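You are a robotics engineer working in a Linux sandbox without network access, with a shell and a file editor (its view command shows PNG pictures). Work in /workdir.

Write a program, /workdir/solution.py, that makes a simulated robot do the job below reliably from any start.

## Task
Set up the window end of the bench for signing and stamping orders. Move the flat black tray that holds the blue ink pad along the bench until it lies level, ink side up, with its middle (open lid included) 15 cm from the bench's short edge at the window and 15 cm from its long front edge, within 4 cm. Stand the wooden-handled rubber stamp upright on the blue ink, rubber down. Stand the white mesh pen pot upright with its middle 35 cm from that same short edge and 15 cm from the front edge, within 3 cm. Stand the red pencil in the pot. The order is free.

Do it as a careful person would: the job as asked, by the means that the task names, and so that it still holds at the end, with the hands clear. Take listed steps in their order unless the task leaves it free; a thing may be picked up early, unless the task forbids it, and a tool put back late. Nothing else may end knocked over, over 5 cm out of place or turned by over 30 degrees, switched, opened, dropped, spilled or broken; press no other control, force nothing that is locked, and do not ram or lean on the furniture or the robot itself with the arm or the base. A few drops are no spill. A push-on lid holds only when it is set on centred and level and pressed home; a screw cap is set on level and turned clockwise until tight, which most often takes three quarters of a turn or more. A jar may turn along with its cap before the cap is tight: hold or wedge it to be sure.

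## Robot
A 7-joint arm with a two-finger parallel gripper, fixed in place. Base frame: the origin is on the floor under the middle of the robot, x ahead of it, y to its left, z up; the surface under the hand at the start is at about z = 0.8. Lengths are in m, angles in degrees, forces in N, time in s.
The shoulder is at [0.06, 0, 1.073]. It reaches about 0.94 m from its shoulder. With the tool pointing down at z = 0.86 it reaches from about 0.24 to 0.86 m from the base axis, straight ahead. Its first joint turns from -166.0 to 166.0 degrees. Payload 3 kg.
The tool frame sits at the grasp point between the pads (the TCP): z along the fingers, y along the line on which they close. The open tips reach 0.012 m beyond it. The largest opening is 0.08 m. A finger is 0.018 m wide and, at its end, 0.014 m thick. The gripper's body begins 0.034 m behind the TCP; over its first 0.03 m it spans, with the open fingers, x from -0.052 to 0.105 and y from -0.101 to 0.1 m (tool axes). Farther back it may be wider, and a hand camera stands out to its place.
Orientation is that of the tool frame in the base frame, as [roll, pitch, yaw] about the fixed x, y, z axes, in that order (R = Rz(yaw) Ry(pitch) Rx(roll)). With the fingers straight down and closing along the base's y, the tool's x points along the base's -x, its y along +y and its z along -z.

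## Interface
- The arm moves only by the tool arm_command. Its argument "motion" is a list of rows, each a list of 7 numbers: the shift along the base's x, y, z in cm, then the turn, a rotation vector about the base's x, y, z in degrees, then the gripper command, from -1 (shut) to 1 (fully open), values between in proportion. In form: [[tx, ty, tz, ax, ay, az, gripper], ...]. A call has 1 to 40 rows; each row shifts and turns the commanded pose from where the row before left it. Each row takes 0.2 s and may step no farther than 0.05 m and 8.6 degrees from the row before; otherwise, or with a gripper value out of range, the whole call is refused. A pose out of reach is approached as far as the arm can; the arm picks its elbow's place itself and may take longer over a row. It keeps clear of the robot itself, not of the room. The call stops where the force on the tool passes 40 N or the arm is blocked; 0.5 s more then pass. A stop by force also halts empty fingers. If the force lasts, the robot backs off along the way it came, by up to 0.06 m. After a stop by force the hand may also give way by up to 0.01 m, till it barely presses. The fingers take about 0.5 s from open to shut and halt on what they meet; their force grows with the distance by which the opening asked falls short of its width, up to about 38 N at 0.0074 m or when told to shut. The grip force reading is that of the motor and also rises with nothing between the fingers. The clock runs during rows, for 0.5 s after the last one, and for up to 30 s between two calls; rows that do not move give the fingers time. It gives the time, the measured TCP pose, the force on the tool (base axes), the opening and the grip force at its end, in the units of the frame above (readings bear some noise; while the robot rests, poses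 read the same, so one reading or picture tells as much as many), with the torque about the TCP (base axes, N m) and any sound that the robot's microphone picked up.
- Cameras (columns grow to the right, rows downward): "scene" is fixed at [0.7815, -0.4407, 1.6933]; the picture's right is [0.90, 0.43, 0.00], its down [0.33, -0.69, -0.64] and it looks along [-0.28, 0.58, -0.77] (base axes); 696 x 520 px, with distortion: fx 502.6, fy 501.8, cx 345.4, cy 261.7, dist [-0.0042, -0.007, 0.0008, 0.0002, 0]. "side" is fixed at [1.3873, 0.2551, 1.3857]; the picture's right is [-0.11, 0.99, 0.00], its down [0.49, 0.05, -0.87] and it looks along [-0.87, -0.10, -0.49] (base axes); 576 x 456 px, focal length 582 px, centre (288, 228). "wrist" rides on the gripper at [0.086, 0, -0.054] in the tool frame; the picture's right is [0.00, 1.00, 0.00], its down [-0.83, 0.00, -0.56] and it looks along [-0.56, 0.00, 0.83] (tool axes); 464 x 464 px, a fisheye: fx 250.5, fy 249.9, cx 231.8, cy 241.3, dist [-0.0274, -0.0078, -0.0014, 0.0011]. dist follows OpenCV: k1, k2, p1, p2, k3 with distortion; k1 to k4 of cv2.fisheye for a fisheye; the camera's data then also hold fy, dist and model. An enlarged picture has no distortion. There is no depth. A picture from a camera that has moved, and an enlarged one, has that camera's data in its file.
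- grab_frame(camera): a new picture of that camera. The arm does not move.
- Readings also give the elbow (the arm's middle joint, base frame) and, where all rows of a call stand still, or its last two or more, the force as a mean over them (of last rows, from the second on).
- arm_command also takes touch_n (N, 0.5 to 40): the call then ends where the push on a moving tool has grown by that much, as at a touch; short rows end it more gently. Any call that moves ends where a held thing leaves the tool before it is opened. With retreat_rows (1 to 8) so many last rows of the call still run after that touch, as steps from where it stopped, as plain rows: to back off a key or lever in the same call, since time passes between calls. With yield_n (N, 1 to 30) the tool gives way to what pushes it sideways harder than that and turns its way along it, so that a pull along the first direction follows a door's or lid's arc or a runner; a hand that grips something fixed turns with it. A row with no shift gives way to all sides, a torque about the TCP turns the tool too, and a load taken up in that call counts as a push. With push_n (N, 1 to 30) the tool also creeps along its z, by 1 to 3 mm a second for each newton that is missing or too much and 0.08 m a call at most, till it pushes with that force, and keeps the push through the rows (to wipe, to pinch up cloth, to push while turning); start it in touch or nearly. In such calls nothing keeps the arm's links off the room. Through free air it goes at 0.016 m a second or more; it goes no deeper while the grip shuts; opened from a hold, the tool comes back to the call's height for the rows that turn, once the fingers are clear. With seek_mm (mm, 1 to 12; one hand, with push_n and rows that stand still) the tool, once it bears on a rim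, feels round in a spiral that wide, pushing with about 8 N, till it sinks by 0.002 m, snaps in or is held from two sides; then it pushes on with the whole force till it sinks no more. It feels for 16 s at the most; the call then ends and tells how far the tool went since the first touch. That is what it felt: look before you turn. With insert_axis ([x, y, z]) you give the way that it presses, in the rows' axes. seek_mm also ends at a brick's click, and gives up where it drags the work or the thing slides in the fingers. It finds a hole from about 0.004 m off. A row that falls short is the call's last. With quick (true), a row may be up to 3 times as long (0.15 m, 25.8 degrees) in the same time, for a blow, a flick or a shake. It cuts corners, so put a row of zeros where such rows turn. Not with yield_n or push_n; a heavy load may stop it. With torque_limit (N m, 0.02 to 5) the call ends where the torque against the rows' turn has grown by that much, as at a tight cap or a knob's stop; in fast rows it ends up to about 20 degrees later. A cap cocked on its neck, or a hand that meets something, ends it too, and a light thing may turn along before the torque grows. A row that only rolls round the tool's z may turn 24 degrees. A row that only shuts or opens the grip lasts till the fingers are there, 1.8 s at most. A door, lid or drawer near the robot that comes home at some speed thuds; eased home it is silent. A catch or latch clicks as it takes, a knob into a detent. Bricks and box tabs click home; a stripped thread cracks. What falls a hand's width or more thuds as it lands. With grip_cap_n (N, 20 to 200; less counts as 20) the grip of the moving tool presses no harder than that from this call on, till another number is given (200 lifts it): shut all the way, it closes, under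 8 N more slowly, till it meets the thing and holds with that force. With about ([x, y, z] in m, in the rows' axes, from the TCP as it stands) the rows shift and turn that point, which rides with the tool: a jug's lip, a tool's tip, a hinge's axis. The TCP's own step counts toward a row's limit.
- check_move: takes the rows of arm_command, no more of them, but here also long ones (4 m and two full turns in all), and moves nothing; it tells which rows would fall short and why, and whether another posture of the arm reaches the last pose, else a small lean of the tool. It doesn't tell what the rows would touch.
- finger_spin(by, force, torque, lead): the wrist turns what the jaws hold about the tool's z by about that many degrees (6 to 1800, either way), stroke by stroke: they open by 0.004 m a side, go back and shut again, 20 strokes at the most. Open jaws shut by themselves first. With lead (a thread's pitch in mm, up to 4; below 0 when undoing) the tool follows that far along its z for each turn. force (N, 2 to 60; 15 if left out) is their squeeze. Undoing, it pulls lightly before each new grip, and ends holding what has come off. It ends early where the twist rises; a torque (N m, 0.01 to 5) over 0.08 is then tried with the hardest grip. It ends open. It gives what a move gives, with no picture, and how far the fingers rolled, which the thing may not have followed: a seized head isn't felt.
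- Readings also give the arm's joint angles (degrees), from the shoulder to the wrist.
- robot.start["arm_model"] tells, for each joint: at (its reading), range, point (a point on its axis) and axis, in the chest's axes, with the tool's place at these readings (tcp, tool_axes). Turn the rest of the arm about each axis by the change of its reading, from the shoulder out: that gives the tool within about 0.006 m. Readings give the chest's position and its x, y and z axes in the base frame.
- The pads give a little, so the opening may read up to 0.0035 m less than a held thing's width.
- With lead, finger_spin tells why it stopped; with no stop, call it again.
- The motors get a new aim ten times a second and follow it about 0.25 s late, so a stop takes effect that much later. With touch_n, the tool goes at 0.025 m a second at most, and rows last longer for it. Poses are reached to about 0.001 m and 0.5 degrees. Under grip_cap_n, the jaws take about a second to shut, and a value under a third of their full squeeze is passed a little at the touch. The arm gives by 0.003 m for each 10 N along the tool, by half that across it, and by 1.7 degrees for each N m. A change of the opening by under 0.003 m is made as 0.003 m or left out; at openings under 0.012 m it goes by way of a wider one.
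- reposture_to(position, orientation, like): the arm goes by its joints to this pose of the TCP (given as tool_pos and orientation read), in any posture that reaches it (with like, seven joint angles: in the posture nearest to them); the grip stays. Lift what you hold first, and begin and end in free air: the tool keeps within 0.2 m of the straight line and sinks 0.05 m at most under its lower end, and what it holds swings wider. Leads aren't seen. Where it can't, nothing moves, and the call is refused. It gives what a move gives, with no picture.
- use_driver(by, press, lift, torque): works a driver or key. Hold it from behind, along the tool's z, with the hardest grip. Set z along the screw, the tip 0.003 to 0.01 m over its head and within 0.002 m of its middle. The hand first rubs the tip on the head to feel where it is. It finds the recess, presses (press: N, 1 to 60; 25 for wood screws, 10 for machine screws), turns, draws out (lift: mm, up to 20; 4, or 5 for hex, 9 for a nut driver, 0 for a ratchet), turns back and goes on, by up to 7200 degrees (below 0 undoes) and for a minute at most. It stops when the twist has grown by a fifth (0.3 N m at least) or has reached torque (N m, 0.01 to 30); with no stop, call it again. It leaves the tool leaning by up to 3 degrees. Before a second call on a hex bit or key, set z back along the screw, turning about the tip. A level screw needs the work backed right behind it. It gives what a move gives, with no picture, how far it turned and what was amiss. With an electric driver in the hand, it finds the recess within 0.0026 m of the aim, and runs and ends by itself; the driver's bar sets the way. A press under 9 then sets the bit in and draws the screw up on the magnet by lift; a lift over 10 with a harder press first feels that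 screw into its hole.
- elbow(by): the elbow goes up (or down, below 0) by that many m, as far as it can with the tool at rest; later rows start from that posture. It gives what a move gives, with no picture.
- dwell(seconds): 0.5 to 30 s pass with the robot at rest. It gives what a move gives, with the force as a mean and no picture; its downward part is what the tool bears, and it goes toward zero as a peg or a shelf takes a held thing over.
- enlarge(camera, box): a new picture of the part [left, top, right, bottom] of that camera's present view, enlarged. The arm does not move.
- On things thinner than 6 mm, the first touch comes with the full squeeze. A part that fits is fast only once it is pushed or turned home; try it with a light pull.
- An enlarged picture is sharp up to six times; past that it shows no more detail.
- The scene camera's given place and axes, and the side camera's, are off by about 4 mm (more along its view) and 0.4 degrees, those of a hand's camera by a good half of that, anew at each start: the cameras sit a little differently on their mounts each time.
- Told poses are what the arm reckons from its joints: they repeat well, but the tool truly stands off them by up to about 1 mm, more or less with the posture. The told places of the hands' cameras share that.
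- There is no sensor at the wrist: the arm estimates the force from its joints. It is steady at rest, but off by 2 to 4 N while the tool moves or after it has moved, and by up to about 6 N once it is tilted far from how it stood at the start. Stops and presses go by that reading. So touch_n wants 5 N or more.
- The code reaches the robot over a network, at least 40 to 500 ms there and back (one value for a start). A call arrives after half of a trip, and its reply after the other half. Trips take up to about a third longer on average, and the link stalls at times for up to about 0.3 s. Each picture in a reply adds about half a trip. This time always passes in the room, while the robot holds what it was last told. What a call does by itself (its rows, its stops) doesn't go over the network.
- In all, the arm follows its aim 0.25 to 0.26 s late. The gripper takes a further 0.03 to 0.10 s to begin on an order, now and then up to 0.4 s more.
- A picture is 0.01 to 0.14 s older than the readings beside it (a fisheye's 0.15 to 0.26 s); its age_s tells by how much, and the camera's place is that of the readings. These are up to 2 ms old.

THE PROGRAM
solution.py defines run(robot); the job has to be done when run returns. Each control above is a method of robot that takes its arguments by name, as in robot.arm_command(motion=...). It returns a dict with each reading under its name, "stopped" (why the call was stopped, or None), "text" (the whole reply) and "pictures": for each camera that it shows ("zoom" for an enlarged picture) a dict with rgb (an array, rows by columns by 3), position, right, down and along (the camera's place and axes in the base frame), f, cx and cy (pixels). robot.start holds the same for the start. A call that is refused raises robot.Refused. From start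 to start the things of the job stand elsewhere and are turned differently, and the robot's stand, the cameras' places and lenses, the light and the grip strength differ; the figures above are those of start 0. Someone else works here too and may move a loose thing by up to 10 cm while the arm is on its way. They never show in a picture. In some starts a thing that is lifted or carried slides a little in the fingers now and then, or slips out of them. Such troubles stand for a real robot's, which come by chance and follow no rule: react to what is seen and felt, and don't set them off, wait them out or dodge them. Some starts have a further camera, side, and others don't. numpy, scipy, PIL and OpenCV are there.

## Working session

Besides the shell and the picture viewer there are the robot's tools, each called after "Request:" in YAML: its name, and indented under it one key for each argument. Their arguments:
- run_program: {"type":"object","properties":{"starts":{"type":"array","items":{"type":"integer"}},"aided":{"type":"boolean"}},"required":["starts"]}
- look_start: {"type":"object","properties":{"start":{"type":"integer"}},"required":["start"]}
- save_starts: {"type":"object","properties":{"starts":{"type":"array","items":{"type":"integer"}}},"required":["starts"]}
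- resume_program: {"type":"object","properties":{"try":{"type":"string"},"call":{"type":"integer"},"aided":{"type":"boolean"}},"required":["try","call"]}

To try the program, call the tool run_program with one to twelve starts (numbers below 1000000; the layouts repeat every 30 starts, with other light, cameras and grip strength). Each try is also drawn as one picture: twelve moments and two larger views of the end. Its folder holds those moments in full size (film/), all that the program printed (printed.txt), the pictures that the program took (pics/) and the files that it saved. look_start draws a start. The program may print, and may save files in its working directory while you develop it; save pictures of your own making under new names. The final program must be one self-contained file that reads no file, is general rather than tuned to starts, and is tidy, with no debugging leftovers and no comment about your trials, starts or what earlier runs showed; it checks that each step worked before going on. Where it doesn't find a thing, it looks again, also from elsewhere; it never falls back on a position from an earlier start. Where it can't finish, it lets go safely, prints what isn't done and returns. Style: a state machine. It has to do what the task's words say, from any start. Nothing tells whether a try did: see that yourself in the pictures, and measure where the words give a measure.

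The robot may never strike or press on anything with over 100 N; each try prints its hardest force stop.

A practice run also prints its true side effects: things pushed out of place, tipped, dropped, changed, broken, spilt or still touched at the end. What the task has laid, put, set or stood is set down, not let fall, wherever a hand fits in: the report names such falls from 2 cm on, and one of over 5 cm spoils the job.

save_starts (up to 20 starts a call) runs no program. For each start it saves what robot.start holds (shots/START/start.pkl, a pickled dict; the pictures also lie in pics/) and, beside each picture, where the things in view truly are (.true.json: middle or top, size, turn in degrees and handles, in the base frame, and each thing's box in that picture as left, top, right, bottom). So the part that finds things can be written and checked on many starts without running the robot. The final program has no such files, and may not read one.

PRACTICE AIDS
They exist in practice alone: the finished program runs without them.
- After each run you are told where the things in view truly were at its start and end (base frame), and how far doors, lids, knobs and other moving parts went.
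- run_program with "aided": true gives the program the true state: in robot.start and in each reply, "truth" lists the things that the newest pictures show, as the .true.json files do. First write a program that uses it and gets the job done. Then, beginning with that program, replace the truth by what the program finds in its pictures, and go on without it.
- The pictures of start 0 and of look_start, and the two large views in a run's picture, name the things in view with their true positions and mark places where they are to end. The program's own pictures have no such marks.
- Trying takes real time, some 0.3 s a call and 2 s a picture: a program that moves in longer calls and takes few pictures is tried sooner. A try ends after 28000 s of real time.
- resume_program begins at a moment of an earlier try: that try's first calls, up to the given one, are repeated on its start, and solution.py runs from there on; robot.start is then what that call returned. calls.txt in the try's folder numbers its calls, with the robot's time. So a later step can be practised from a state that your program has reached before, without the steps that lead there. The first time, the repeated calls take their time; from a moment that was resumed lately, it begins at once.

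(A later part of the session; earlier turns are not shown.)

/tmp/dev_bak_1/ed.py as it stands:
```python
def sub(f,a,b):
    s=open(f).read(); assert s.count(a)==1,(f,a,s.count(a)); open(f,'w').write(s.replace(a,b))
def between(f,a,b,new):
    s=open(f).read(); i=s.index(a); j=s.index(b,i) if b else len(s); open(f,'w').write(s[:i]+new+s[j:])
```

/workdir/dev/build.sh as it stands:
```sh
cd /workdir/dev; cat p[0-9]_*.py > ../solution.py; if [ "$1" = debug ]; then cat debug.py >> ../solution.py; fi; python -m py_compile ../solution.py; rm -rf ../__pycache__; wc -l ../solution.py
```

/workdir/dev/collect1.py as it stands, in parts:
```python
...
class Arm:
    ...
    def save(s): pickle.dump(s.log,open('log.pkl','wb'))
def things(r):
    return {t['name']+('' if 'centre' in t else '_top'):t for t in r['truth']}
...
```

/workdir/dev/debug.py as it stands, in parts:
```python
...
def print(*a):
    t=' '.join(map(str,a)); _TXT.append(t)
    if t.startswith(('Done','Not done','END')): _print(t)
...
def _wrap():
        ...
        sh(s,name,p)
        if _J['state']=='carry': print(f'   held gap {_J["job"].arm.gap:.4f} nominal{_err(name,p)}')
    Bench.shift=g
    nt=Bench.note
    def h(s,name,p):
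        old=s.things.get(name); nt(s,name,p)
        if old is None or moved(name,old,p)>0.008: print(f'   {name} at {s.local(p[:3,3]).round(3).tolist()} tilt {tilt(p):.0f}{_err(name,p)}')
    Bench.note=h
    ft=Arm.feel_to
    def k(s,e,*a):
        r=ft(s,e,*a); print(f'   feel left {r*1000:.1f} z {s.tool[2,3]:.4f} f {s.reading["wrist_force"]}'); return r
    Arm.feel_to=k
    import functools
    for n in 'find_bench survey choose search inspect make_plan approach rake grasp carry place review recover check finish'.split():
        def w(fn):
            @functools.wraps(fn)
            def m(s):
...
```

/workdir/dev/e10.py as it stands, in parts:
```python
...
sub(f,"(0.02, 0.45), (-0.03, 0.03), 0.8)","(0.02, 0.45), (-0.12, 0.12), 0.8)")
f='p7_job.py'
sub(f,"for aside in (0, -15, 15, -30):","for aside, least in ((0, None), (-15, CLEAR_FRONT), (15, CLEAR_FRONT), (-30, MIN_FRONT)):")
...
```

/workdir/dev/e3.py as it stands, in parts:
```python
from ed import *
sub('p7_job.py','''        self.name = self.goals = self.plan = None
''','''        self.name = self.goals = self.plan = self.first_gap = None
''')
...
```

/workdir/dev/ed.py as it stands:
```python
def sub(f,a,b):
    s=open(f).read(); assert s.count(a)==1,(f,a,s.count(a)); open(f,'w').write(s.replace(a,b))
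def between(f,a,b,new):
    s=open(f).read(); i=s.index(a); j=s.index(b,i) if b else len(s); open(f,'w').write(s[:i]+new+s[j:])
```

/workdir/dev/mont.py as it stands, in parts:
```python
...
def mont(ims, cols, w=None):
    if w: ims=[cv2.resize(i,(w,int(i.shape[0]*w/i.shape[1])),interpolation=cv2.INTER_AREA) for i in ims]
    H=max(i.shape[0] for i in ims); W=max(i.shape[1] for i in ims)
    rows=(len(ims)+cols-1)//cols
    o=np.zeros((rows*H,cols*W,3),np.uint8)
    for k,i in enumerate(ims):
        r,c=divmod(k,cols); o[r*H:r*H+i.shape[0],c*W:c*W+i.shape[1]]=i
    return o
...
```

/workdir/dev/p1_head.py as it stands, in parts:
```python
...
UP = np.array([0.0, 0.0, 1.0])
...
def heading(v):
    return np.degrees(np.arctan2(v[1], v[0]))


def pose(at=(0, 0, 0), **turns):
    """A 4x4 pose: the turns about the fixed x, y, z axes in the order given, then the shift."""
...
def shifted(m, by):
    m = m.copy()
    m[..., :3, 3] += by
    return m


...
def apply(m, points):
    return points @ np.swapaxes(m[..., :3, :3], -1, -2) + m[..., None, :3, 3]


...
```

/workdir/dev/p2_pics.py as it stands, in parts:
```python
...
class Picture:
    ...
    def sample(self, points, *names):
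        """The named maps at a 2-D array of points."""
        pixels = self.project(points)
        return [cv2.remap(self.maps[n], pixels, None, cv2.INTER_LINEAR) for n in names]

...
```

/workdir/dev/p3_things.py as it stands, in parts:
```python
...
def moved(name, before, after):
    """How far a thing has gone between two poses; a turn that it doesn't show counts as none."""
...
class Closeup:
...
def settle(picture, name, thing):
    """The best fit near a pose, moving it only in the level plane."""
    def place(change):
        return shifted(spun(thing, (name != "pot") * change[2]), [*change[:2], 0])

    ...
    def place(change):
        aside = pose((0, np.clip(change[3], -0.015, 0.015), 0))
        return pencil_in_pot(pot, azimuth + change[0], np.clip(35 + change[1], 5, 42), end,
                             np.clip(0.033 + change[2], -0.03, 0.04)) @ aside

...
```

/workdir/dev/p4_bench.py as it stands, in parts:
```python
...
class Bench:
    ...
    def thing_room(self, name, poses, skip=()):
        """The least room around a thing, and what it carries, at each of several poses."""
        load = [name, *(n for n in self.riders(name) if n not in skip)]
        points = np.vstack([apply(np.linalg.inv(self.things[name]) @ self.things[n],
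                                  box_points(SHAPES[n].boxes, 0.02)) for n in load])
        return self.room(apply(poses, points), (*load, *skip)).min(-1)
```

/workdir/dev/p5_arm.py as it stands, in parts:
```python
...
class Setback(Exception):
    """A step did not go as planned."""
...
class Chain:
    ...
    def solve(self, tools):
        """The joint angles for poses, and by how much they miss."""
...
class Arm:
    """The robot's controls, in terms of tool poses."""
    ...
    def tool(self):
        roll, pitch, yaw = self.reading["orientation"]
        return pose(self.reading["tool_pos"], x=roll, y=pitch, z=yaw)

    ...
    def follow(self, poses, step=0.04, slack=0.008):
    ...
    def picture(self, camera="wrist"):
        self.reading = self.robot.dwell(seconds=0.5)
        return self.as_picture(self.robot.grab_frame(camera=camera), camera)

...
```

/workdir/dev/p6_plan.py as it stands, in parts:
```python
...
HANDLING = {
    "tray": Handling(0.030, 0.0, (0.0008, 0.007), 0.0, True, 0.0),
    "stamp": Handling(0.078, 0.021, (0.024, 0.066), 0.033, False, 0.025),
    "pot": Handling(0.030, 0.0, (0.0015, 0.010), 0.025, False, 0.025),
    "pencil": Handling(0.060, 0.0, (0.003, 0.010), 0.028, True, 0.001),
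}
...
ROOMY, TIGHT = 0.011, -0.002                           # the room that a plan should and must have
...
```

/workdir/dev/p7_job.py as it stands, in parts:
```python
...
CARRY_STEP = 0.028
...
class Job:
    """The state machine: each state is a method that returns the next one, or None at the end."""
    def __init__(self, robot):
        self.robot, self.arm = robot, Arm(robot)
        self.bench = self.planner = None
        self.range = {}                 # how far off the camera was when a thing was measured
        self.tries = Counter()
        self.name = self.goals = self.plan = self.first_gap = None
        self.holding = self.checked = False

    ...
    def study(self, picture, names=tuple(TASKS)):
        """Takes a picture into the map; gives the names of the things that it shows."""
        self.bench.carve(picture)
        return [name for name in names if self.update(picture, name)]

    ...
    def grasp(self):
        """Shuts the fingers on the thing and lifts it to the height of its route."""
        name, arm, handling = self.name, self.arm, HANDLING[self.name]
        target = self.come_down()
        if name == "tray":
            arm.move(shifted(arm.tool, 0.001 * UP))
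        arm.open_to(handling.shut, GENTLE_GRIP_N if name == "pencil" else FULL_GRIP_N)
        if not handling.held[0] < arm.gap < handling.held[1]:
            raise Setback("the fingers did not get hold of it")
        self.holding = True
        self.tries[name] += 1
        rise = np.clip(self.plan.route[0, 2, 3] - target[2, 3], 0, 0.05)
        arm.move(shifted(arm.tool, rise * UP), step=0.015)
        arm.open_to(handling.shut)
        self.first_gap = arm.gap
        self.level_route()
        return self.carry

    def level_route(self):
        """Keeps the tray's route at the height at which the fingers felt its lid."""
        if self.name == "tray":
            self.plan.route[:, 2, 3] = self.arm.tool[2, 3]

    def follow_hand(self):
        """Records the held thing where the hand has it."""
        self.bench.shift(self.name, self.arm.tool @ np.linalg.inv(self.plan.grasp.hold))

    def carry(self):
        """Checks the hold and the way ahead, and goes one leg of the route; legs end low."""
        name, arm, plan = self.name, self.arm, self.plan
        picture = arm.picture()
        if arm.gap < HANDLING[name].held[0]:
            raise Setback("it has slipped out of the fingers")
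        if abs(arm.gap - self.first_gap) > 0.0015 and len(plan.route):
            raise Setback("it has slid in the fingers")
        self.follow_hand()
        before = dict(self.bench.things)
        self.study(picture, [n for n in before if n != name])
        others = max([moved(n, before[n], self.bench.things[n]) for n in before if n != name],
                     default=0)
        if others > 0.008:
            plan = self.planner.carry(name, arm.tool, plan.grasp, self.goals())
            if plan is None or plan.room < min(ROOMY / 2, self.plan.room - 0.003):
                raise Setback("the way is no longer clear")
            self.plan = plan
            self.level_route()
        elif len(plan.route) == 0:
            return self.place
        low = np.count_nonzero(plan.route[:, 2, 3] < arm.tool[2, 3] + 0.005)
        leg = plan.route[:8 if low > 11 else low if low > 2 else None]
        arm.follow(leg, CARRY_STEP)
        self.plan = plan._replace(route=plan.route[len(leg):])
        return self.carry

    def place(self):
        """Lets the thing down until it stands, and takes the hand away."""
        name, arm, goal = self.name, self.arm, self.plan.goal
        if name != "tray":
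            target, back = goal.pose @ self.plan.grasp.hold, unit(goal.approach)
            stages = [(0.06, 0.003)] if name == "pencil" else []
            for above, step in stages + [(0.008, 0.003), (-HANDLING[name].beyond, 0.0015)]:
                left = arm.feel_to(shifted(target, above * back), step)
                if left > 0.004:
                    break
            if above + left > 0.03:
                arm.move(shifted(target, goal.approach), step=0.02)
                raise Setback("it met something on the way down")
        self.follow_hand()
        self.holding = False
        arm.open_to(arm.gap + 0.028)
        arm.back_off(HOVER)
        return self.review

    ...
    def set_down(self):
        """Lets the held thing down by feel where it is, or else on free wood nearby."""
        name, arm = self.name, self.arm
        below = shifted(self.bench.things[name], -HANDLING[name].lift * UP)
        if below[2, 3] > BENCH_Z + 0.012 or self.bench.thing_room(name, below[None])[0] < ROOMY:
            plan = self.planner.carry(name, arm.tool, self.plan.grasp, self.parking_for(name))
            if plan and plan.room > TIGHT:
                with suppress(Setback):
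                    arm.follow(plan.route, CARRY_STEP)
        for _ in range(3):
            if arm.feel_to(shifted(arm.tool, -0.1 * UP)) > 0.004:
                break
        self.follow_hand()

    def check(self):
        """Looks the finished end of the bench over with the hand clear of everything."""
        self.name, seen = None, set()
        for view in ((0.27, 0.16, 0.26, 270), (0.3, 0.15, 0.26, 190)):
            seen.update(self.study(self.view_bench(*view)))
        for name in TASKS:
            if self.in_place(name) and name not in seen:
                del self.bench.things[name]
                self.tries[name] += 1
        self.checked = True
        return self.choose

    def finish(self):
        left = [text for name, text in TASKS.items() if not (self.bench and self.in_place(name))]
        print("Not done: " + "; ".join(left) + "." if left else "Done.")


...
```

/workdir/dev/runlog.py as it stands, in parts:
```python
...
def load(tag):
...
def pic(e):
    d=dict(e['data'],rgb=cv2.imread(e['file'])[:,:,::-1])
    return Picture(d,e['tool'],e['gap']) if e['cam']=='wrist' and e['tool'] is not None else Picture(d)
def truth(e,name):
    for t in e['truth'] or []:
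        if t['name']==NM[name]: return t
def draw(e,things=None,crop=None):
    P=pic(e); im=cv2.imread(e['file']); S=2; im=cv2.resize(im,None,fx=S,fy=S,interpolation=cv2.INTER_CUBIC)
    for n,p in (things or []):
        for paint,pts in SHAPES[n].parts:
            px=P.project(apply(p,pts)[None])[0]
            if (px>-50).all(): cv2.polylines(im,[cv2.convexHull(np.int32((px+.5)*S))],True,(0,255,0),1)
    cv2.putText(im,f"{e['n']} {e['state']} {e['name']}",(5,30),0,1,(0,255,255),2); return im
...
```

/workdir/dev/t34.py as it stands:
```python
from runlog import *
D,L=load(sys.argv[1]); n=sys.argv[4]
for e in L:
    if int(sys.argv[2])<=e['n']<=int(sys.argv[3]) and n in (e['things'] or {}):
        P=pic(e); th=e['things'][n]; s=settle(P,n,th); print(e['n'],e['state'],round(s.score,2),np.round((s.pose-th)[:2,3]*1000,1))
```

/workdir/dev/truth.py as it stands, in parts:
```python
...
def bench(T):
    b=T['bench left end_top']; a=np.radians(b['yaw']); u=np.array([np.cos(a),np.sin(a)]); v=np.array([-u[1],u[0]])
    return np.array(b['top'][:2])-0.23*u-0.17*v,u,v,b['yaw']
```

```bash
cd /workdir/dev && cat > e12.py <<'E'
from ed import *
between('p3_things.py',"def sight_pencil_in_hand",None,'''def red_end(picture, tool):
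    """How far round the camera sees the held pencil's red go, as an angle from the tool's z."""
    angles = np.arange(-40, 25, 0.25)
    out, aside = np.meshgrid(np.radians(angles), np.linspace(-0.04, 0.04, 9), indexing="ij")
    rays = np.dstack([np.sin(out), aside, np.cos(out)]) @ tool[:3, :3].T
    red, seen = picture.sample(picture.origin + rays, "red", "open")
    return angles[np.argmax(np.cumsum((red.max(1) - 0.5) * (seen.min(1) > 0.9)))]


def swung_hold(hold, eye, before, after):
    """The hold on a pencil that has swung about the grip, its red end seen at two angles."""
    middle, axis = np.linalg.inv(hold)[[2, 0]][:, [3, 0]].T
    axis, eye = axis * np.sign(axis[1]), eye[[2, 0]]
    pinch = middle - axis * middle[1] / axis[1]
    before, after = pose(z=before)[:2, 0], pose(z=after)[:2, 0]
    length = np.linalg.solve(np.column_stack([axis, -before]), eye - pinch)[0]
    length = max(length, (middle - pinch) @ axis + 0.05)
    nearest = eye + after * ((pinch - eye) @ after) - pinch
    now = nearest + after * np.sqrt(max(length ** 2 - nearest @ nearest, 0))
    pivot = pose((pinch[1], 0, pinch[0]))
    return hold @ pivot @ pose(y=heading(axis) - heading(now)) @ np.linalg.inv(pivot)
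''')
E
python3 e12.py; cat > t41.py <<'E'
from runlog import *
rows=[]
for run in sorted(glob.glob('/workdir/runs/02[1267]_*')+glob.glob('/workdir/runs/01[56]_*'))[int(sys.argv[1])::2]:
    D,L=load(os.path.basename(run)); ref=None
    for e in L:
        t=truth(e,'pencil')
        if e['state']!='carry': ref=None
        if e['state']=='carry' and e['name']=='pencil' and t and e['gap']>0.003 and np.linalg.inv(e['grasp'])[0,3]>0.02:
            P=pic(e); a=red_end(P,e['tool']); ref=a if ref is None else ref
            nom=e['tool']@np.linalg.inv(e['grasp']); eye=apply(np.linalg.inv(e['tool']),P.origin[None])[0]
            new=e['tool']@np.linalg.inv(swung_hold(e['grasp'],eye,ref,a)) if a<ref-2 else nom
            A=e['tool'][:3,:3]; ax=nom[:3,0]*np.sign(nom[:3,0]@A[:,0]); nr=np.cross(A[:,1],ax)
            f=lambda p:[(p[:3,3]-t['centre'])@ax*1000,(p[:3,3]-t['centre'])@nr*1000]
            rows.append([int(run.split('start')[1]),e['n'],*np.linalg.inv(e['grasp'])[[0,2],3]*1000,ref,a,*f(nom),*f(new)])
np.save(f'r{sys.argv[1]}.npy',rows)
E
cat > t42.py <<'E'
import numpy as np
np.set_printoptions(precision=1,suppress=True,linewidth=200)
r=np.vstack([np.load('r0.npy'),np.load('r1.npy')]); print(len(r),'refs',np.percentile(r[:,4],[0,5,25,50,75,100]))
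print(r[(abs(r[:,7])>3)|(abs(r[:,5]-r[:,4])>1.2)|(r[:,4]<0)][:30])
E
(python3 t41.py 0 & python3 t41.py 1; wait); python3 t42.py
```

```text
232 refs [ 2.2  4.2 10.  13.2 18.  23. ]
[[ 17.  195.   49.4  24.5  15.2  15.2  -0.8   6.2  -0.8   6.2]
 [ 17.  198.   49.4  24.5  15.2  15.2  -1.2   6.1  -1.2   6.1]
 [ 17.  201.   49.4  24.5  15.2  15.2  -1.5   5.7  -1.5   5.7]
 [ 17.  204.   49.4  24.5  15.2  15.2  -1.4   6.4  -1.4   6.4]
 [ 17.  207.   49.4  24.5  15.2  15.2  -0.6   6.7  -0.6   6.7]
 [  6.  159.   49.4  24.5  11.   11.   -3.9   6.5  -3.9   6.5]
 [  6.  185.   49.4  24.5  10.   10.   -1.3   7.1  -1.3   7.1]
 [  6.  188.   49.4  24.5  10.   10.   -1.3   6.8  -1.3   6.8]
 [  6.  191.   49.4  24.5  10.   10.2  -0.7   6.7  -0.7   6.7]
 [  6.  194.   49.4  24.5  10.   10.   -1.3   7.4  -1.3   7.4]
 [ 69.  143.   51.7  21.3  23.   22.2  -2.8   5.2  -2.8   5.2]
 [ 69.  146.   51.7  21.3  23.   22.2  -2.7   4.6  -2.7   4.6]
 [ 69.  149.   51.7  21.3  23.   22.5  -2.9   4.   -2.9   4. ]
 [107.  274.   46.9  30.8  16.8   8.8   1.2  12.4   0.    1.6]
 [107.  277.   46.9  30.8  16.8   7.5   1.4  16.1  -0.2   3.4]
 [ 77.  216.   55.    8.5  22.8  22.8   1.   13.9   1.   13.9]
 [ 77.  219.   55.    8.5  22.8  23.   -0.4  14.9  -0.4  14.9]
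 [ 18.  194.   49.4  24.5  12.5  12.5  -1.7   6.9  -1.7   6.9]
 [ 18.  197.   49.4  24.5  12.5  12.5  -0.8   7.6  -0.8   7.6]
 [ 18.  200.   49.4  24.5  12.5  12.5  -1.7   7.1  -1.7   7.1]
 [ 18.  203.   49.4  24.5  12.5  12.8  -2.6   7.7  -2.6   7.7]
 [ 18.  206.   49.4  24.5  12.5  12.5  -2.2   7.4  -2.2   7.4]
 [  7.  198.   49.4  24.5  17.2  17.2  -4.6   6.3  -4.6   6.3]
 [  7.  201.   49.4  24.5  17.2  17.2  -4.9   6.1  -4.9   6.1]
 [  7.  204.   49.4  24.5  17.2  17.2  -5.1   6.7  -5.1   6.7]
 [  7.  207.   49.4  24.5  17.2  17.2  -5.1   6.2  -5.1   6.2]
 [  7.  210.   49.4  24.5  17.2  17.2  -5.2   6.1  -5.2   6.1]
 [  7.  236.   49.4  24.5  12.8  12.8  -3.7   6.1  -3.7   6.1]
 [  7.  239.   49.4  24.5  12.8  12.8  -3.3   6.   -3.3   6. ]
 [  7.  242.   49.4  24.5  12.8  12.8  -4.1   6.3  -4.1   6.3]]
```

```bash
cd /workdir/dev && cat > e13.py <<'E'
from ed import *
f='p3_things.py'
sub(f,"    length = max(length, (middle - pinch) @ axis + 0.05)\n","")
sub(f,'''    """The hold on a pencil that has swung about the grip, its red end seen at two angles."""
''','''    """The hold on a pencil that has swung about the grip, its red end seen at two angles.

    The work is done in the plane in which it swings, in the tool's (z, x).
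    """
''')
f='p7_job.py'
sub(f,"self.name = self.goals = self.plan = self.first_gap = None","self.name = self.goals = self.plan = None\n        self.first_gap = self.red_end = self.ascent = None      # of the hold in progress")
sub(f,'''        self.holding = True
        self.tries[name] += 1
''','''        self.red_end = self.ascent = None
        if name == "pencil" and np.linalg.inv(self.plan.grasp.hold)[0, 3] > 0.02:
            self.red_end = red_end(arm.picture(), arm.tool)
        self.holding = True
        self.tries[name] += 1
''')
sub(f,'''    def carry(self):
''','''    def follow_swing(self, picture):
        """Corrects the hold if the pencil has swung in the fingers; tells whether it has."""
        tool, grasp = self.arm.tool, self.plan.grasp
        if self.red_end is None or (now := red_end(picture, tool)) > self.red_end - 2:
            return False
        eye = (picture.origin - tool[:3, 3]) @ tool[:3, :3]
        hold = swung_hold(grasp.hold, eye, self.red_end, now)
        self.plan, self.red_end = self.plan._replace(grasp=grasp._replace(hold=hold)), now
        return True

    def carry(self):
''')
between(f,"        name, arm, plan = self.name, self.arm, self.plan\n        picture","    def place(self):",'''        name, arm = self.name, self.arm
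        picture = arm.picture()
        if arm.gap < HANDLING[name].held[0]:
            raise Setback("it has slipped out of the fingers")
        if abs(arm.gap - self.first_gap) > 0.0015 and len(self.plan.route):
            raise Setback("it has slid in the fingers")
        swung = self.follow_swing(picture)
        self.follow_hand()
        before = dict(self.bench.things)
        self.study(picture, [n for n in before if n != name])
        if swung or any(moved(n, before[n], self.bench.things[n]) > 0.008 for n in before):
            plan = self.planner.carry(name, arm.tool, self.plan.grasp, self.goals())
            if plan is None or plan.room < min(ROOMY / 2, self.plan.room - 0.003):
                raise Setback("the way is no longer clear")
            self.plan = plan
            self.level_route()
        route = self.plan.route
        if len(route) == 0:
            return self.place
        low = np.count_nonzero(route[:, 2, 3] < route[0, 2, 3] + 0.005)
        leg = route[:8 if low > 11 else low if low > 2 else None]
        if leg[-1, 2, 3] > leg[0, 2, 3] + 0.06:
            self.ascent = np.concatenate([arm.tool[None], leg])
        arm.follow(leg, CARRY_STEP)
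        self.plan = self.plan._replace(route=route[len(leg):])
        return self.carry

''')
between(f,'''        """Lets the held thing down by feel where it is''',"            plan = self.planner.carry(name, arm.tool, self.plan.grasp, self.parking_for",'''        """Takes the held thing back down any ascent, and sets it by feel on free wood."""
        name, arm = self.name, self.arm
        if self.ascent is not None:
            reached = np.argmin(np.abs(self.ascent - arm.tool).max((1, 2)))
            with suppress(Setback):
                arm.follow(self.ascent[reached::-1], CARRY_STEP)
            self.follow_hand()
        below = shifted(self.bench.things[name], -HANDLING[name].lift * UP)
        if self.bench.thing_room(name, below[None])[0] < ROOMY:
''')
sub('debug.py',"    ft=Arm.feel_to","""    fs=Job.follow_swing
    def fs2(s,p):
        a=s.red_end; r=fs(s,p)
        if r: print(f'swing (pencil): {a} -> {s.red_end}')
        return r
    Job.follow_swing=fs2
    ft=Arm.feel_to""")
E
python3 e13.py && sh build.sh debug && awk 'length>100' p[0-9]_*.py; python3 t34.py 027_start73 60 90 tray; python3 t34.py 027_start74 62 85 stamp; python3 t34.py 027_start79 30 55 tray; cat > t43.py <<'E'
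from runlog import *
ims=[]
for tag in sys.argv[1:]:
    D,L=load(tag)
    for e,nx in zip(L,L[1:]):
        if e['state']=='approach' and nx['state']=='inspect' and settle(pic(e),e['name'],e['things'][e['name']]).score<0.6: ims.append(draw(e,list(e['things'].items())))
cv2.imwrite('/workdir/m1.png',mont(ims[:4],4,380))
E
python3 t43.py 027_start73 027_start74 027_start79
```

```text
1714 ../solution.py
62 inspect 0.77 [-1.9 -0.3]
67 approach 0.75 [ 2.9 -0.3]
70 approach 0.57 [ 0.5 -1.4]
76 inspect 0.77 [-2.8 -0. ]
81 approach 0.78 [ 1.  -0.4]
84 approach 0.54 [ 0.  -0.1]
90 inspect 0.77 [-0.7  0.5]
64 inspect 0.82 [-0.8  1.9]
69 approach 0.76 [-0.1 -0.7]
72 approach 0.6 [-0.1 -0. ]
78 inspect 0.82 [0.1 0.9]
83 approach 0.77 [-0.5 -0.9]
30 survey 0.12 [ 29.8 -24.9]
33 inspect 0.85 [ 0.8 -0.4]
38 approach 0.87 [ 0.  -0.3]
41 approach 0.46 [ -5.5 -34.9]
47 inspect 0.38 [ -3.7 -37.1]
52 approach 0.86 [-0.6 -0.2]
55 approach 0.74 [ 0.4 -0.9]
```

View /workdir/m1.png

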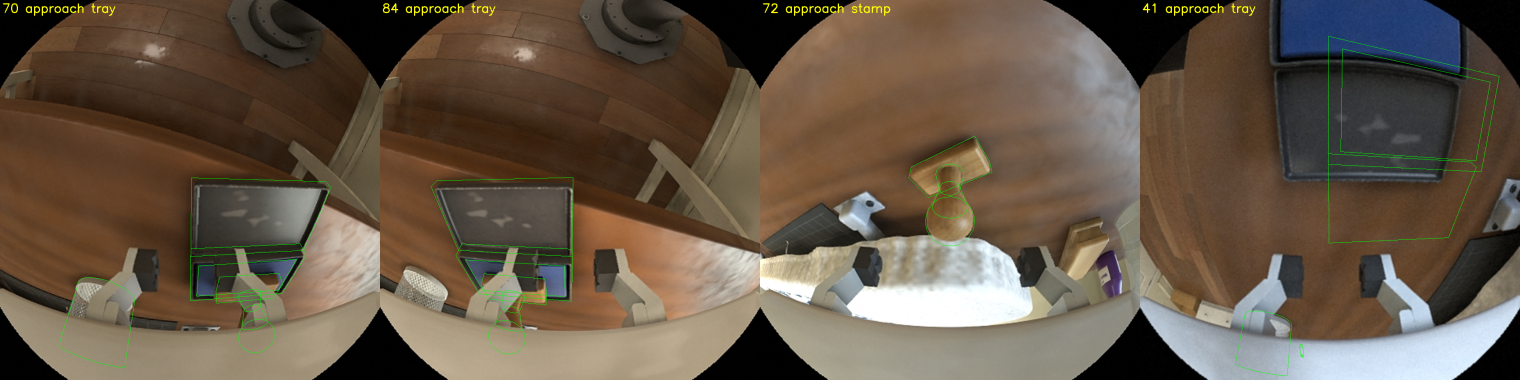

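```bash
cd /workdir/dev && wc -l p[0-9]_*.py debug.py && cat build.sh && cat p7*.py
```

```text
  130 p1_head.py
  211 p2_pics.py
  258 p3_things.py
   95 p4_bench.py
  172 p5_arm.py
  252 p6_plan.py
  521 p7_job.py
   75 debug.py
 1714 total
cd /workdir/dev; cat p[0-9]_*.py > ../solution.py; if [ "$1" = debug ]; then cat debug.py >> ../solution.py; fi; python -m py_compile ../solution.py; rm -rf ../__pycache__; wc -l ../solution.py


# ---------------------------------------------------------------- the job

TRAY_SPOT, POT_SPOT = (0.15, 0.15), (0.35, 0.15)       # from the window end and the front edge
TASKS = {
    "tray": "the ink tray is not at its place",
    "stamp": "the stamp is not standing on the ink",
    "pot": "the pen pot is not standing at its place",
    "pencil": "the pencil is not standing in the pot",
}
SUPPORT = {"stamp": "tray", "pencil": "pot"}
TRAVEL_Z = BENCH_Z + 0.21
CARRY_STEP = 0.028
# Views: along the bench, across it, height, and the camera's side of the hand (0 is along).
# Views for the corner are reckoned from the front edge abreast of the robot, away from the things.
CORNER_VIEWS = [(0.04, 0.08, 0.36), (0.14, 0.06, 0.3), (0.11, 0.15, 0.33), (0.18, 0.04, 0.38),
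                (0, 0.04, 0.26), (-0.15, 0.08, 0.36), (-0.25, 0.06, 0.3)]
SURVEY = [(0.25, 0.24, 0.28, 180), (0.5, 0.29, 0.27, 180), (0.78, 0.28, 0.27, 170),
          (0.9, 0.1, 0.28, 235)]
SEARCH = [(along, across, 0.3, side) for across, side in ((0.18, 270), (0.1, 200))
          for along in (0.25, 0.5, 0.75, 1.05)]
FEW_TRIES, MOST_TRIES, MOST_STEPS = 6, 12, 500


class Job:
    """The state machine: each state is a method that returns the next one, or None at the end."""

    def __init__(self, robot):
        self.robot, self.arm = robot, Arm(robot)
        self.bench = self.planner = None
        self.range = {}                 # how far off the camera was when a thing was measured
        self.tries = Counter()
        self.name = self.goals = self.plan = None
        self.first_gap = self.red_end = self.ascent = None      # of the hold in progress
        self.holding = self.checked = False

    def run(self):
        state = self.find_bench
        for _ in range(MOST_STEPS):
            try:
                state = state()
            except (Setback, self.robot.Refused) as trouble:
                print(f"{state.__name__} ({self.name}): {trouble}")
                self.tries[self.name] += 1
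                state = self.recover if self.bench else self.finish
            if state is None:
                return
        self.let_go()
        self.finish()

    # ---- moving the empty hand

    def within_reach(self, point, most=0.73):
        out = (point - self.arm.chain.shoulder) * [1, 1, 0]
        return point + unit(out) * (np.clip(np.linalg.norm(out), 0.38, most) - np.linalg.norm(out))

    def aloft(self, tool):
        """The upright pose at travelling height that belongs to a pose."""
        point = np.append(tool[:2, 3], max(tool[2, 3], TRAVEL_Z))
        return fingers_down(self.within_reach(point, 0.77), heading(tool[:3, 1]) + 90)

    def travel(self, end):
        arm = self.arm
        change = np.abs(arm.tool - end)
        if change[:3, :3].max() < 0.3 and change[:3, 3].max() < 0.04:
            return arm.move(end)
        if arm.tool[2, 3] < TRAVEL_Z - 0.005:
            arm.move(self.aloft(arm.tool), slack=0.03)
        arm.centre_elbow()
        arm.swing_to(self.aloft(end))
        arm.centre_elbow()
        if np.abs(arm.tool - end).max() > 0.01:
            arm.move(end, slack=0.03)

    def view(self, point, camera_heading=None):
        """Goes to a point, by default with the camera toward the robot, and takes a picture."""
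        point = self.within_reach(point)
        if camera_heading is None:
            camera_heading = heading(self.arm.chain.shoulder - point)
        self.travel(fingers_down(point, camera_heading))
        return self.arm.picture()

    def view_bench(self, along, across, height, side):
        direction = self.bench.frame[:3, :3] @ pose(z=side)[:3, 0]
        return self.view(self.bench.at(along, across, height), heading(direction))

    # ---- seeing

    def sight(self, picture, name, near, radius):
        """The best fit of a thing near a place, in any way that it may rest."""
        found = sightings(picture, name, near, radius)
        support = self.bench.things.get(SUPPORT.get(name))
        if support is not None and np.linalg.norm(support[:2, 3] - near[:2]) < radius + 0.05:
            if name == "pencil":
                found = [s for s in found if self.bench.distance_to(
                    "pot", apply(s.pose, box_points(SHAPES[name].boxes, 0.02))).min() > -0.004]
                found.append(sight_pencil_in_pot(picture, support))
            else:
                on_ink = sightings(picture, name, anchor_of("tray", support), 0.06,
                                   BENCH_Z + INK[2], 2)
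                found = ([s for s in found if not over_ink_half(support, s.pose[:3, 3])]
                         + [s for s in on_ink if over_ink_half(support, s.pose[:3, 3])])
        found = [s for s in found if self.bench.local(s.pose[:3, 3])[:2].min() > -0.01]
        return max(found, key=lambda s: s.score, default=Sighting(0, None))

    def update(self, picture, name):
        """Measures a thing anew if the picture shows it; tells whether it did."""
        known = self.bench.things.get(name)
        if known is None:
            found = self.sight(picture, name, picture.origin, 0.45)
        else:
            anchor = anchor_of(name, known)
            if np.linalg.norm(anchor - picture.origin) > 0.55:
                return False
            if name == "pencil" and self.in_place(name):
                found = sight_pencil_in_pot(picture, self.bench.things["pot"])
            else:
                found = settle(picture, name, known)
            if found.score < SURE + 0.1:
                found = max(found, self.sight(picture, name, anchor, 0.16), key=lambda s: s.score)
        if found.score < SURE:
            return False
        distance = np.linalg.norm(anchor_of(name, found.pose) - picture.origin)
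        if (known is None or distance < max(self.range[name], 0.3)
                or moved(name, known, found.pose) > 0.025):
            self.bench.note(name, found.pose)
            self.range[name] = distance
        return True

    def study(self, picture, names=tuple(TASKS)):
        """Takes a picture into the map; gives the names of the things that it shows."""
        self.bench.carve(picture)
        return [name for name in names if self.update(picture, name)]

    # ---- what is left to do

    def in_place(self, name, margin=0.0):
        things = self.bench.things
        if name not in things or SUPPORT.get(name, name) not in things:
            return False
        thing = things[name]
        if name in ("tray", "pot"):
            spot, slack = (TRAY_SPOT, 0.028) if name == "tray" else (POT_SPOT, 0.02)
            return np.linalg.norm(self.bench.local(thing[:3, 3])[:2] - spot) < slack - margin
        on_support = np.linalg.inv(things[SUPPORT[name]]) @ thing
        if name == "pencil":
            return abs(thing[2, 0]) > 0.7 and np.linalg.norm(on_support[:2, 3]) < POT_RADIUS
        block = apply(on_support, corners(*STAMP_BLOCK))[:, :2] - INK[:2]
        return tilt(thing) < 5 and (np.abs(block) + margin < INK_HALF - 0.001).all()

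    def toppled(self, name):
        return name == "stamp" and tilt(self.bench.things.get(name, pose())) > 80

    def goals_for(self, name):
        bench, lift = self.bench, HANDLING[name].lift * UP
        if name in ("tray", "pot"):
            spot = bench.at(*(TRAY_SPOT if name == "tray" else POT_SPOT))
            return [Goal(pose(spot, z=yaw), lift, 0) for yaw in range(0, 360, 15)]
        support = bench.things[SUPPORT[name]]
        if self.toppled(name):
            return self.parking_for(name)
        if name == "stamp":
            return [Goal(support @ pose(INK, z=yaw), lift - INK[2] * UP, 0) for yaw in (0, 180)]
        goals = []
        for azimuth, lean, end in itertools.product(range(0, 360, 20), (14, 24), (1, -1)):
            foot = 0.046 * np.tan(np.radians(lean))
            leaning = -pose(z=azimuth)[:3, 0]
            # Should it slip while it is upright, it is to fall along the bench and not off it.
            along, across, _ = leaning @ bench.frame[:3, :3]
            goals.append(Goal(pencil_in_pot(support, azimuth, lean, end, foot),
                              1.25 * foot * leaning + 0.118 * UP,
                              lean / 150 + 0.8 * max(-across, 0) + 0.08 * (1 - along)))
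        return goals

    def parking_for(self, name, keep_clear=None, rests=None):
        """Goals on free wood near a thing, away from the points to keep clear."""
        bench, here = self.bench, self.bench.things[name]
        spots = level_grid(bench.frame, np.arange(0.2, 0.95, 0.03), np.arange(0.1, 0.3, 0.02))
        spots = spots.reshape(-1, 3)
        cost = np.linalg.norm(spots - here[:3, 3], axis=1) / 2 + crowding(
            bench.room(spots + 0.005 * UP, (name,)) - SHAPES[name].size + 0.01)
        cost += crowding(bench.room(spots + 0.12 * UP, (name,)) - (0.16 if rests else 0.05))
        cost += ramp(np.linalg.norm((spots - self.arm.chain.shoulder)[:, :2], axis=1), 0.7, 0.85)
        if keep_clear is not None:
            apart = spatial.cKDTree(keep_clear[:, :2]).query(spots[:, :2])[0]
            cost += 3 * crowding(apart - SHAPES[name].size + 0.015)
        rests = rests or [pose(z=heading(here[:3, 0]) + yaw) @ SHAPES[name].rests[0].pose
                          for yaw in range(0, 360, 45)]
        return [Goal(shifted(rest, spots[i]), HANDLING[name].lift * UP, cost[i])
                for i in np.argsort(cost)[:6] for rest in rests]

    # ---- states

    def find_bench(self):
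        """Finds the front edge below the things, and then the corner at the window."""
        arm = self.arm
        pictures = [arm.as_picture(arm.reading, camera) for camera in arm.reading["pictures"]]
        arm.open_to(OPEN)
        height = max(arm.tool[2, 3], BENCH_Z + 0.33)
        arm.move(shifted(arm.tool, (height - arm.tool[2, 3]) * UP))
        place, front = np.array([0.55, 0, BENCH_Z]), None
        for aside, least in ((0, None), (-15, CLEAR_FRONT), (15, CLEAR_FRONT), (-30, MIN_FRONT)):
            seen = [s for picture in pictures
                    for s in sightings(picture, "tray", place, 0.75, count=3)]
            best = max(seen, key=lambda s: s.score, default=None)
            if best and best.score > SURE + 0.1:
                place = best.pose[:3, 3]
            above = self.within_reach(np.append(place[:2], height), 0.6)
            pictures.append(self.view(pose(z=aside)[:3, :3] @ above))
            front = find_front_edge(pictures, place, least) if least else None
            if front is not None:
                break
        if front is None:
            raise Setback("the bench's front edge was not found")
        away = -np.sign((place - front[:3, 3]) @ front[:3, 0])
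        near, corner = [], None
        for along, across, up in CORNER_VIEWS:
            point = apply(front, np.array([[away * along, across, up]]))[0]
            near.append(self.view(point, heading(-front[:3, 1])))
            corner = find_corner(near, front) if len(near) > 2 else None
            if corner is not None:
                break
        if corner is None:
            raise Setback("the bench's corner was not found")
        self.bench = Bench(refine_corner(near, corner), (TRAY_SPOT, POT_SPOT))
        self.planner = Planner(self.bench, arm.chain)
        for picture in pictures + near:
            if picture.on_hand:
                self.study(picture)
        return self.survey

    def survey(self):
        for view in SURVEY:
            self.study(self.view_bench(*view))
        return self.choose

    def choose(self):
        """Takes up a thing that is not in place: a toppled one first, a troublesome one last."""
        for name in sorted(TASKS, key=lambda n: (self.tries[n] > FEW_TRIES, not self.toppled(n))):
            if self.in_place(name) or self.tries[name] >= MOST_TRIES:
                continue
            if name not in SUPPORT or SUPPORT[name] in self.bench.things:
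                self.name, self.checked = name, False
                return self.inspect if name in self.bench.things else self.search
        return self.finish if self.checked or self.tries[None] >= MOST_TRIES else self.check

    def search(self):
        """Looks for a missing thing where a fixed camera suggests, and then all along the bench."""
        name, middle = self.name, self.bench.at(0.6, 0.2)
        self.view_bench(*SEARCH[0])
        hint = self.sight(self.arm.picture("scene"), name, middle, 0.65)
        if hint.score > SURE - 0.1 and name in self.study(self.view(hint.pose[:3, 3] + 0.25 * UP)):
            return self.choose
        for view in SEARCH:
            if name in self.study(self.view_bench(*view)):
                return self.choose
        self.tries[name] += MOST_TRIES // 3
        raise Setback("not found")

    def inspect(self):
        """Measures the chosen thing from straight above."""
        point = np.append(self.bench.things[self.name][:2, 3], TRAVEL_Z + 0.01)
        for turn in (0, 70):
            camera_heading = heading(self.arm.chain.shoulder - point) + turn
            if self.name in self.study(self.view(point, camera_heading)):
                return self.choose if self.in_place(self.name, 0.005) else self.make_plan
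        del self.bench.things[self.name]
        raise Setback("it is no longer where it was")

    def make_plan(self):
        """Plans the chosen thing's move; where that is tight, another move that eases it."""
        name, things, planner = self.name, self.bench.things, self.planner
        direct = partial(self.goals_for, name)
        plan = planner.pick(name, direct())
        room = plan.room if plan else -1
        best = room, name, direct, plan
        for mover, goals, first, skip in self.easing_moves(room) if room < ROOMY else ():
            if first and first.room > best[0] and self.tries[mover] < MOST_TRIES:
                before = dict(things)
                self.bench.shift(mover, first.goal.pose)
                onward = planner.pick(name, direct(), skip)
                things.update(before)
                if onward and min(first.room, onward.room) - 0.003 > best[0]:
                    best = min(first.room, onward.room) - 0.003, mover, goals, first
            if best[0] > ROOMY:
                break
        if best[0] < TIGHT:
            self.study(self.view_bench(*SEARCH[self.tries[name] % len(SEARCH)]))
            raise Setback("there is no room to take it")
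        _, self.name, self.goals, self.plan = best
        return self.approach

    def easing_moves(self, room):
        """Moves that may make room: the thing to move, its goals, a plan, and what to move next."""
        def move(mover, goals, later=()):
            return mover, goals, self.planner.pick(mover, goals()), later

        name = self.name
        loose = [n for n in self.bench.things
                 if n != name and (n in self.bench.riders(name) or not self.in_place(n))]
        for count in range(1, len(loose) + 1):
            for blockers in itertools.combinations(loose, count):
                free = self.planner.pick(name, self.goals_for(name), blockers)
                if free and free.room > room + 0.004:
                    room, (mover, *later) = free.room, blockers
                    if (name, mover) == ("tray", "stamp") and not self.in_place(mover):
                        yield move(mover, partial(self.goals_for, mover), later)
                    lane = self.planner.lane(name, free)
                    yield move(mover, partial(list, self.parking_for(mover, lane)), later)
        if self.toppled(name):
            for turn in (-45, -90, 90, 0):
                lying = pose(z=heading(self.bench.frame[:3, 1]) - 90 + turn) @ STAMP_LYING
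                yield move(name, partial(list, self.parking_for(name, rests=[lying])))
        yield move(name, partial(list, self.parking_for(name)))
        if name == "pencil":
            for plan in sorted(self.planner.rakes(), key=lambda plan: plan.cost):
                yield name, list, plan, ()

    def approach(self):
        """Comes down on the thing in two stages, looking each time whether it is still there."""
        name, arm, things = self.name, self.arm, self.bench.things
        planned = things[name]
        self.travel(backed(planned @ self.plan.grasp.pick, HOVER))
        arm.open_to(HANDLING[name].opening)
        for stand_off in (HOVER, NEAR):
            if stand_off == NEAR:
                arm.move(backed(things[name] @ self.plan.grasp.pick, NEAR), step=0.02)
            if name not in self.study(arm.picture()):
                raise Setback("it is not under the hand")
            if moved(name, planned, things[name]) > 0.015:
                raise Setback("it has moved")
            things[name] = aligned(name, things[name], planned)
        return self.rake if self.plan.route is None else self.grasp

    def come_down(self):
        """Brings the open fingers to the planned grasp by feel; gives that pose."""
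        arm = self.arm
        target = self.bench.things[self.name] @ self.plan.grasp.pick
        arm.move(backed(target, NEAR - 0.01))
        arm.feel_to(backed(target, -0.006 * HANDLING[self.name].felt))
        if arm.tool[2, 3] > target[2, 3] + 0.0045:
            raise Setback("the fingers met something on the way down")
        return target

    def rake(self):
        """Draws the pencil sideways with the open fingers, to where they can close on it."""
        arm = self.arm
        self.come_down()
        self.tries["pencil"] += 1
        arm.move(shifted(arm.tool, 0.001 * UP))
        end = self.plan.goal.pose @ self.plan.grasp.hold
        end[2, 3] = arm.tool[2, 3]
        arm.feel_to(end)
        self.bench.shift("pencil", self.plan.goal.pose)
        arm.back_off(HOVER)
        return self.review

    def grasp(self):
        """Shuts the fingers on the thing and lifts it to the height of its route."""
        name, arm, handling = self.name, self.arm, HANDLING[self.name]
        target = self.come_down()
        if name == "tray":
            arm.move(shifted(arm.tool, 0.001 * UP))
        arm.open_to(handling.shut, GENTLE_GRIP_N if name == "pencil" else FULL_GRIP_N)
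        if not handling.held[0] < arm.gap < handling.held[1]:
            raise Setback("the fingers did not get hold of it")
        self.red_end = self.ascent = None
        if name == "pencil" and np.linalg.inv(self.plan.grasp.hold)[0, 3] > 0.02:
            self.red_end = red_end(arm.picture(), arm.tool)
        self.holding = True
        self.tries[name] += 1
        rise = np.clip(self.plan.route[0, 2, 3] - target[2, 3], 0, 0.05)
        arm.move(shifted(arm.tool, rise * UP), step=0.015)
        arm.open_to(handling.shut)
        self.first_gap = arm.gap
        self.level_route()
        return self.carry

    def level_route(self):
        """Keeps the tray's route at the height at which the fingers felt its lid."""
        if self.name == "tray":
            self.plan.route[:, 2, 3] = self.arm.tool[2, 3]

    def follow_hand(self):
        """Records the held thing where the hand has it."""
        self.bench.shift(self.name, self.arm.tool @ np.linalg.inv(self.plan.grasp.hold))

    def follow_swing(self, picture):
        """Corrects the hold if the pencil has swung in the fingers; tells whether it has."""
        tool, grasp = self.arm.tool, self.plan.grasp
        if self.red_end is None or (now := red_end(picture, tool)) > self.red_end - 2:
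            return False
        eye = (picture.origin - tool[:3, 3]) @ tool[:3, :3]
        hold = swung_hold(grasp.hold, eye, self.red_end, now)
        self.plan, self.red_end = self.plan._replace(grasp=grasp._replace(hold=hold)), now
        return True

    def carry(self):
        """Checks the hold and the way ahead, and goes one leg of the route; legs end low."""
        name, arm = self.name, self.arm
        picture = arm.picture()
        if arm.gap < HANDLING[name].held[0]:
            raise Setback("it has slipped out of the fingers")
        if abs(arm.gap - self.first_gap) > 0.0015 and len(self.plan.route):
            raise Setback("it has slid in the fingers")
        swung = self.follow_swing(picture)
        self.follow_hand()
        before = dict(self.bench.things)
        self.study(picture, [n for n in before if n != name])
        if swung or any(moved(n, before[n], self.bench.things[n]) > 0.008 for n in before):
            plan = self.planner.carry(name, arm.tool, self.plan.grasp, self.goals())
            if plan is None or plan.room < min(ROOMY / 2, self.plan.room - 0.003):
                raise Setback("the way is no longer clear")
            self.plan = plan
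            self.level_route()
        route = self.plan.route
        if len(route) == 0:
            return self.place
        low = np.count_nonzero(route[:, 2, 3] < route[0, 2, 3] + 0.005)
        leg = route[:8 if low > 11 else low if low > 2 else None]
        if leg[-1, 2, 3] > leg[0, 2, 3] + 0.06:
            self.ascent = np.concatenate([arm.tool[None], leg])
        arm.follow(leg, CARRY_STEP)
        self.plan = self.plan._replace(route=route[len(leg):])
        return self.carry

    def place(self):
        """Lets the thing down until it stands, and takes the hand away."""
        name, arm, goal = self.name, self.arm, self.plan.goal
        if name != "tray":
            target, back = goal.pose @ self.plan.grasp.hold, unit(goal.approach)
            stages = [(0.06, 0.003)] if name == "pencil" else []
            for above, step in stages + [(0.008, 0.003), (-HANDLING[name].beyond, 0.0015)]:
                left = arm.feel_to(shifted(target, above * back), step)
                if left > 0.004:
                    break
            if above + left > 0.03:
                arm.move(shifted(target, goal.approach), step=0.02)
                raise Setback("it met something on the way down")
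        self.follow_hand()
        self.holding = False
        arm.open_to(arm.gap + 0.028)
        arm.back_off(HOVER)
        return self.review

    def review(self):
        """Measures the thing that the hand has just left."""
        near = self.bench.things.pop(self.name)[:3, 3]
        self.arm.open_to(OPEN)
        for look in range(3):
            picture = self.arm.picture() if look == 0 else self.view(
                np.append(near[:2], TRAVEL_Z + 0.02), heading(-near) + 70 * (look - 1))
            self.study(picture, list(self.bench.things))
            found = self.sight(picture, self.name, near, 0.12 + 0.1 * look)
            if found.score > SURE:
                self.bench.note(self.name, found.pose)
                self.range[self.name] = np.linalg.norm(found.pose[:3, 3] - picture.origin)
                break
        return self.choose

    def recover(self):
        """Frees the hand after a setback."""
        was_holding = self.holding
        self.planner.mishaps.append(self.arm.tool)
        self.let_go()
        return self.review if was_holding else self.choose

    def let_go(self):
        """Sets down whatever is still held, opens the fingers and lifts the hand clear."""
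        arm = self.arm
        if self.holding:
            self.holding = False
            self.follow_hand()
            if arm.gap > HANDLING[self.name].held[0] and self.name != "tray":
                self.set_down()
        if arm.tool[2, 3] < TRAVEL_Z - 0.005:
            if self.name and arm.gap < HANDLING[self.name].held[1]:
                arm.open_to(arm.gap + 0.025)
            with suppress(Setback):
                arm.back_off(np.clip(BENCH_Z + 0.15 - arm.tool[2, 3], 0.01, HOVER))
        arm.open_to(OPEN)

    def set_down(self):
        """Takes the held thing back down any ascent, and sets it by feel on free wood."""
        name, arm = self.name, self.arm
        if self.ascent is not None:
            reached = np.argmin(np.abs(self.ascent - arm.tool).max((1, 2)))
            with suppress(Setback):
                arm.follow(self.ascent[reached::-1], CARRY_STEP)
            self.follow_hand()
        below = shifted(self.bench.things[name], -HANDLING[name].lift * UP)
        if self.bench.thing_room(name, below[None])[0] < ROOMY:
            plan = self.planner.carry(name, arm.tool, self.plan.grasp, self.parking_for(name))
            if plan and plan.room > TIGHT:
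                with suppress(Setback):
                    arm.follow(plan.route, CARRY_STEP)
        for _ in range(3):
            if arm.feel_to(shifted(arm.tool, -0.1 * UP)) > 0.004:
                break
        self.follow_hand()

    def check(self):
        """Looks the finished end of the bench over with the hand clear of everything."""
        self.name, seen = None, set()
        for view in ((0.27, 0.16, 0.26, 270), (0.3, 0.15, 0.26, 190)):
            seen.update(self.study(self.view_bench(*view)))
        for name in TASKS:
            if self.in_place(name) and name not in seen:
                del self.bench.things[name]
                self.tries[name] += 1
        self.checked = True
        return self.choose

    def finish(self):
        left = [text for name, text in TASKS.items() if not (self.bench and self.in_place(name))]
        print("Not done: " + "; ".join(left) + "." if left else "Done.")


def run(robot):
    Job(robot).run()
```

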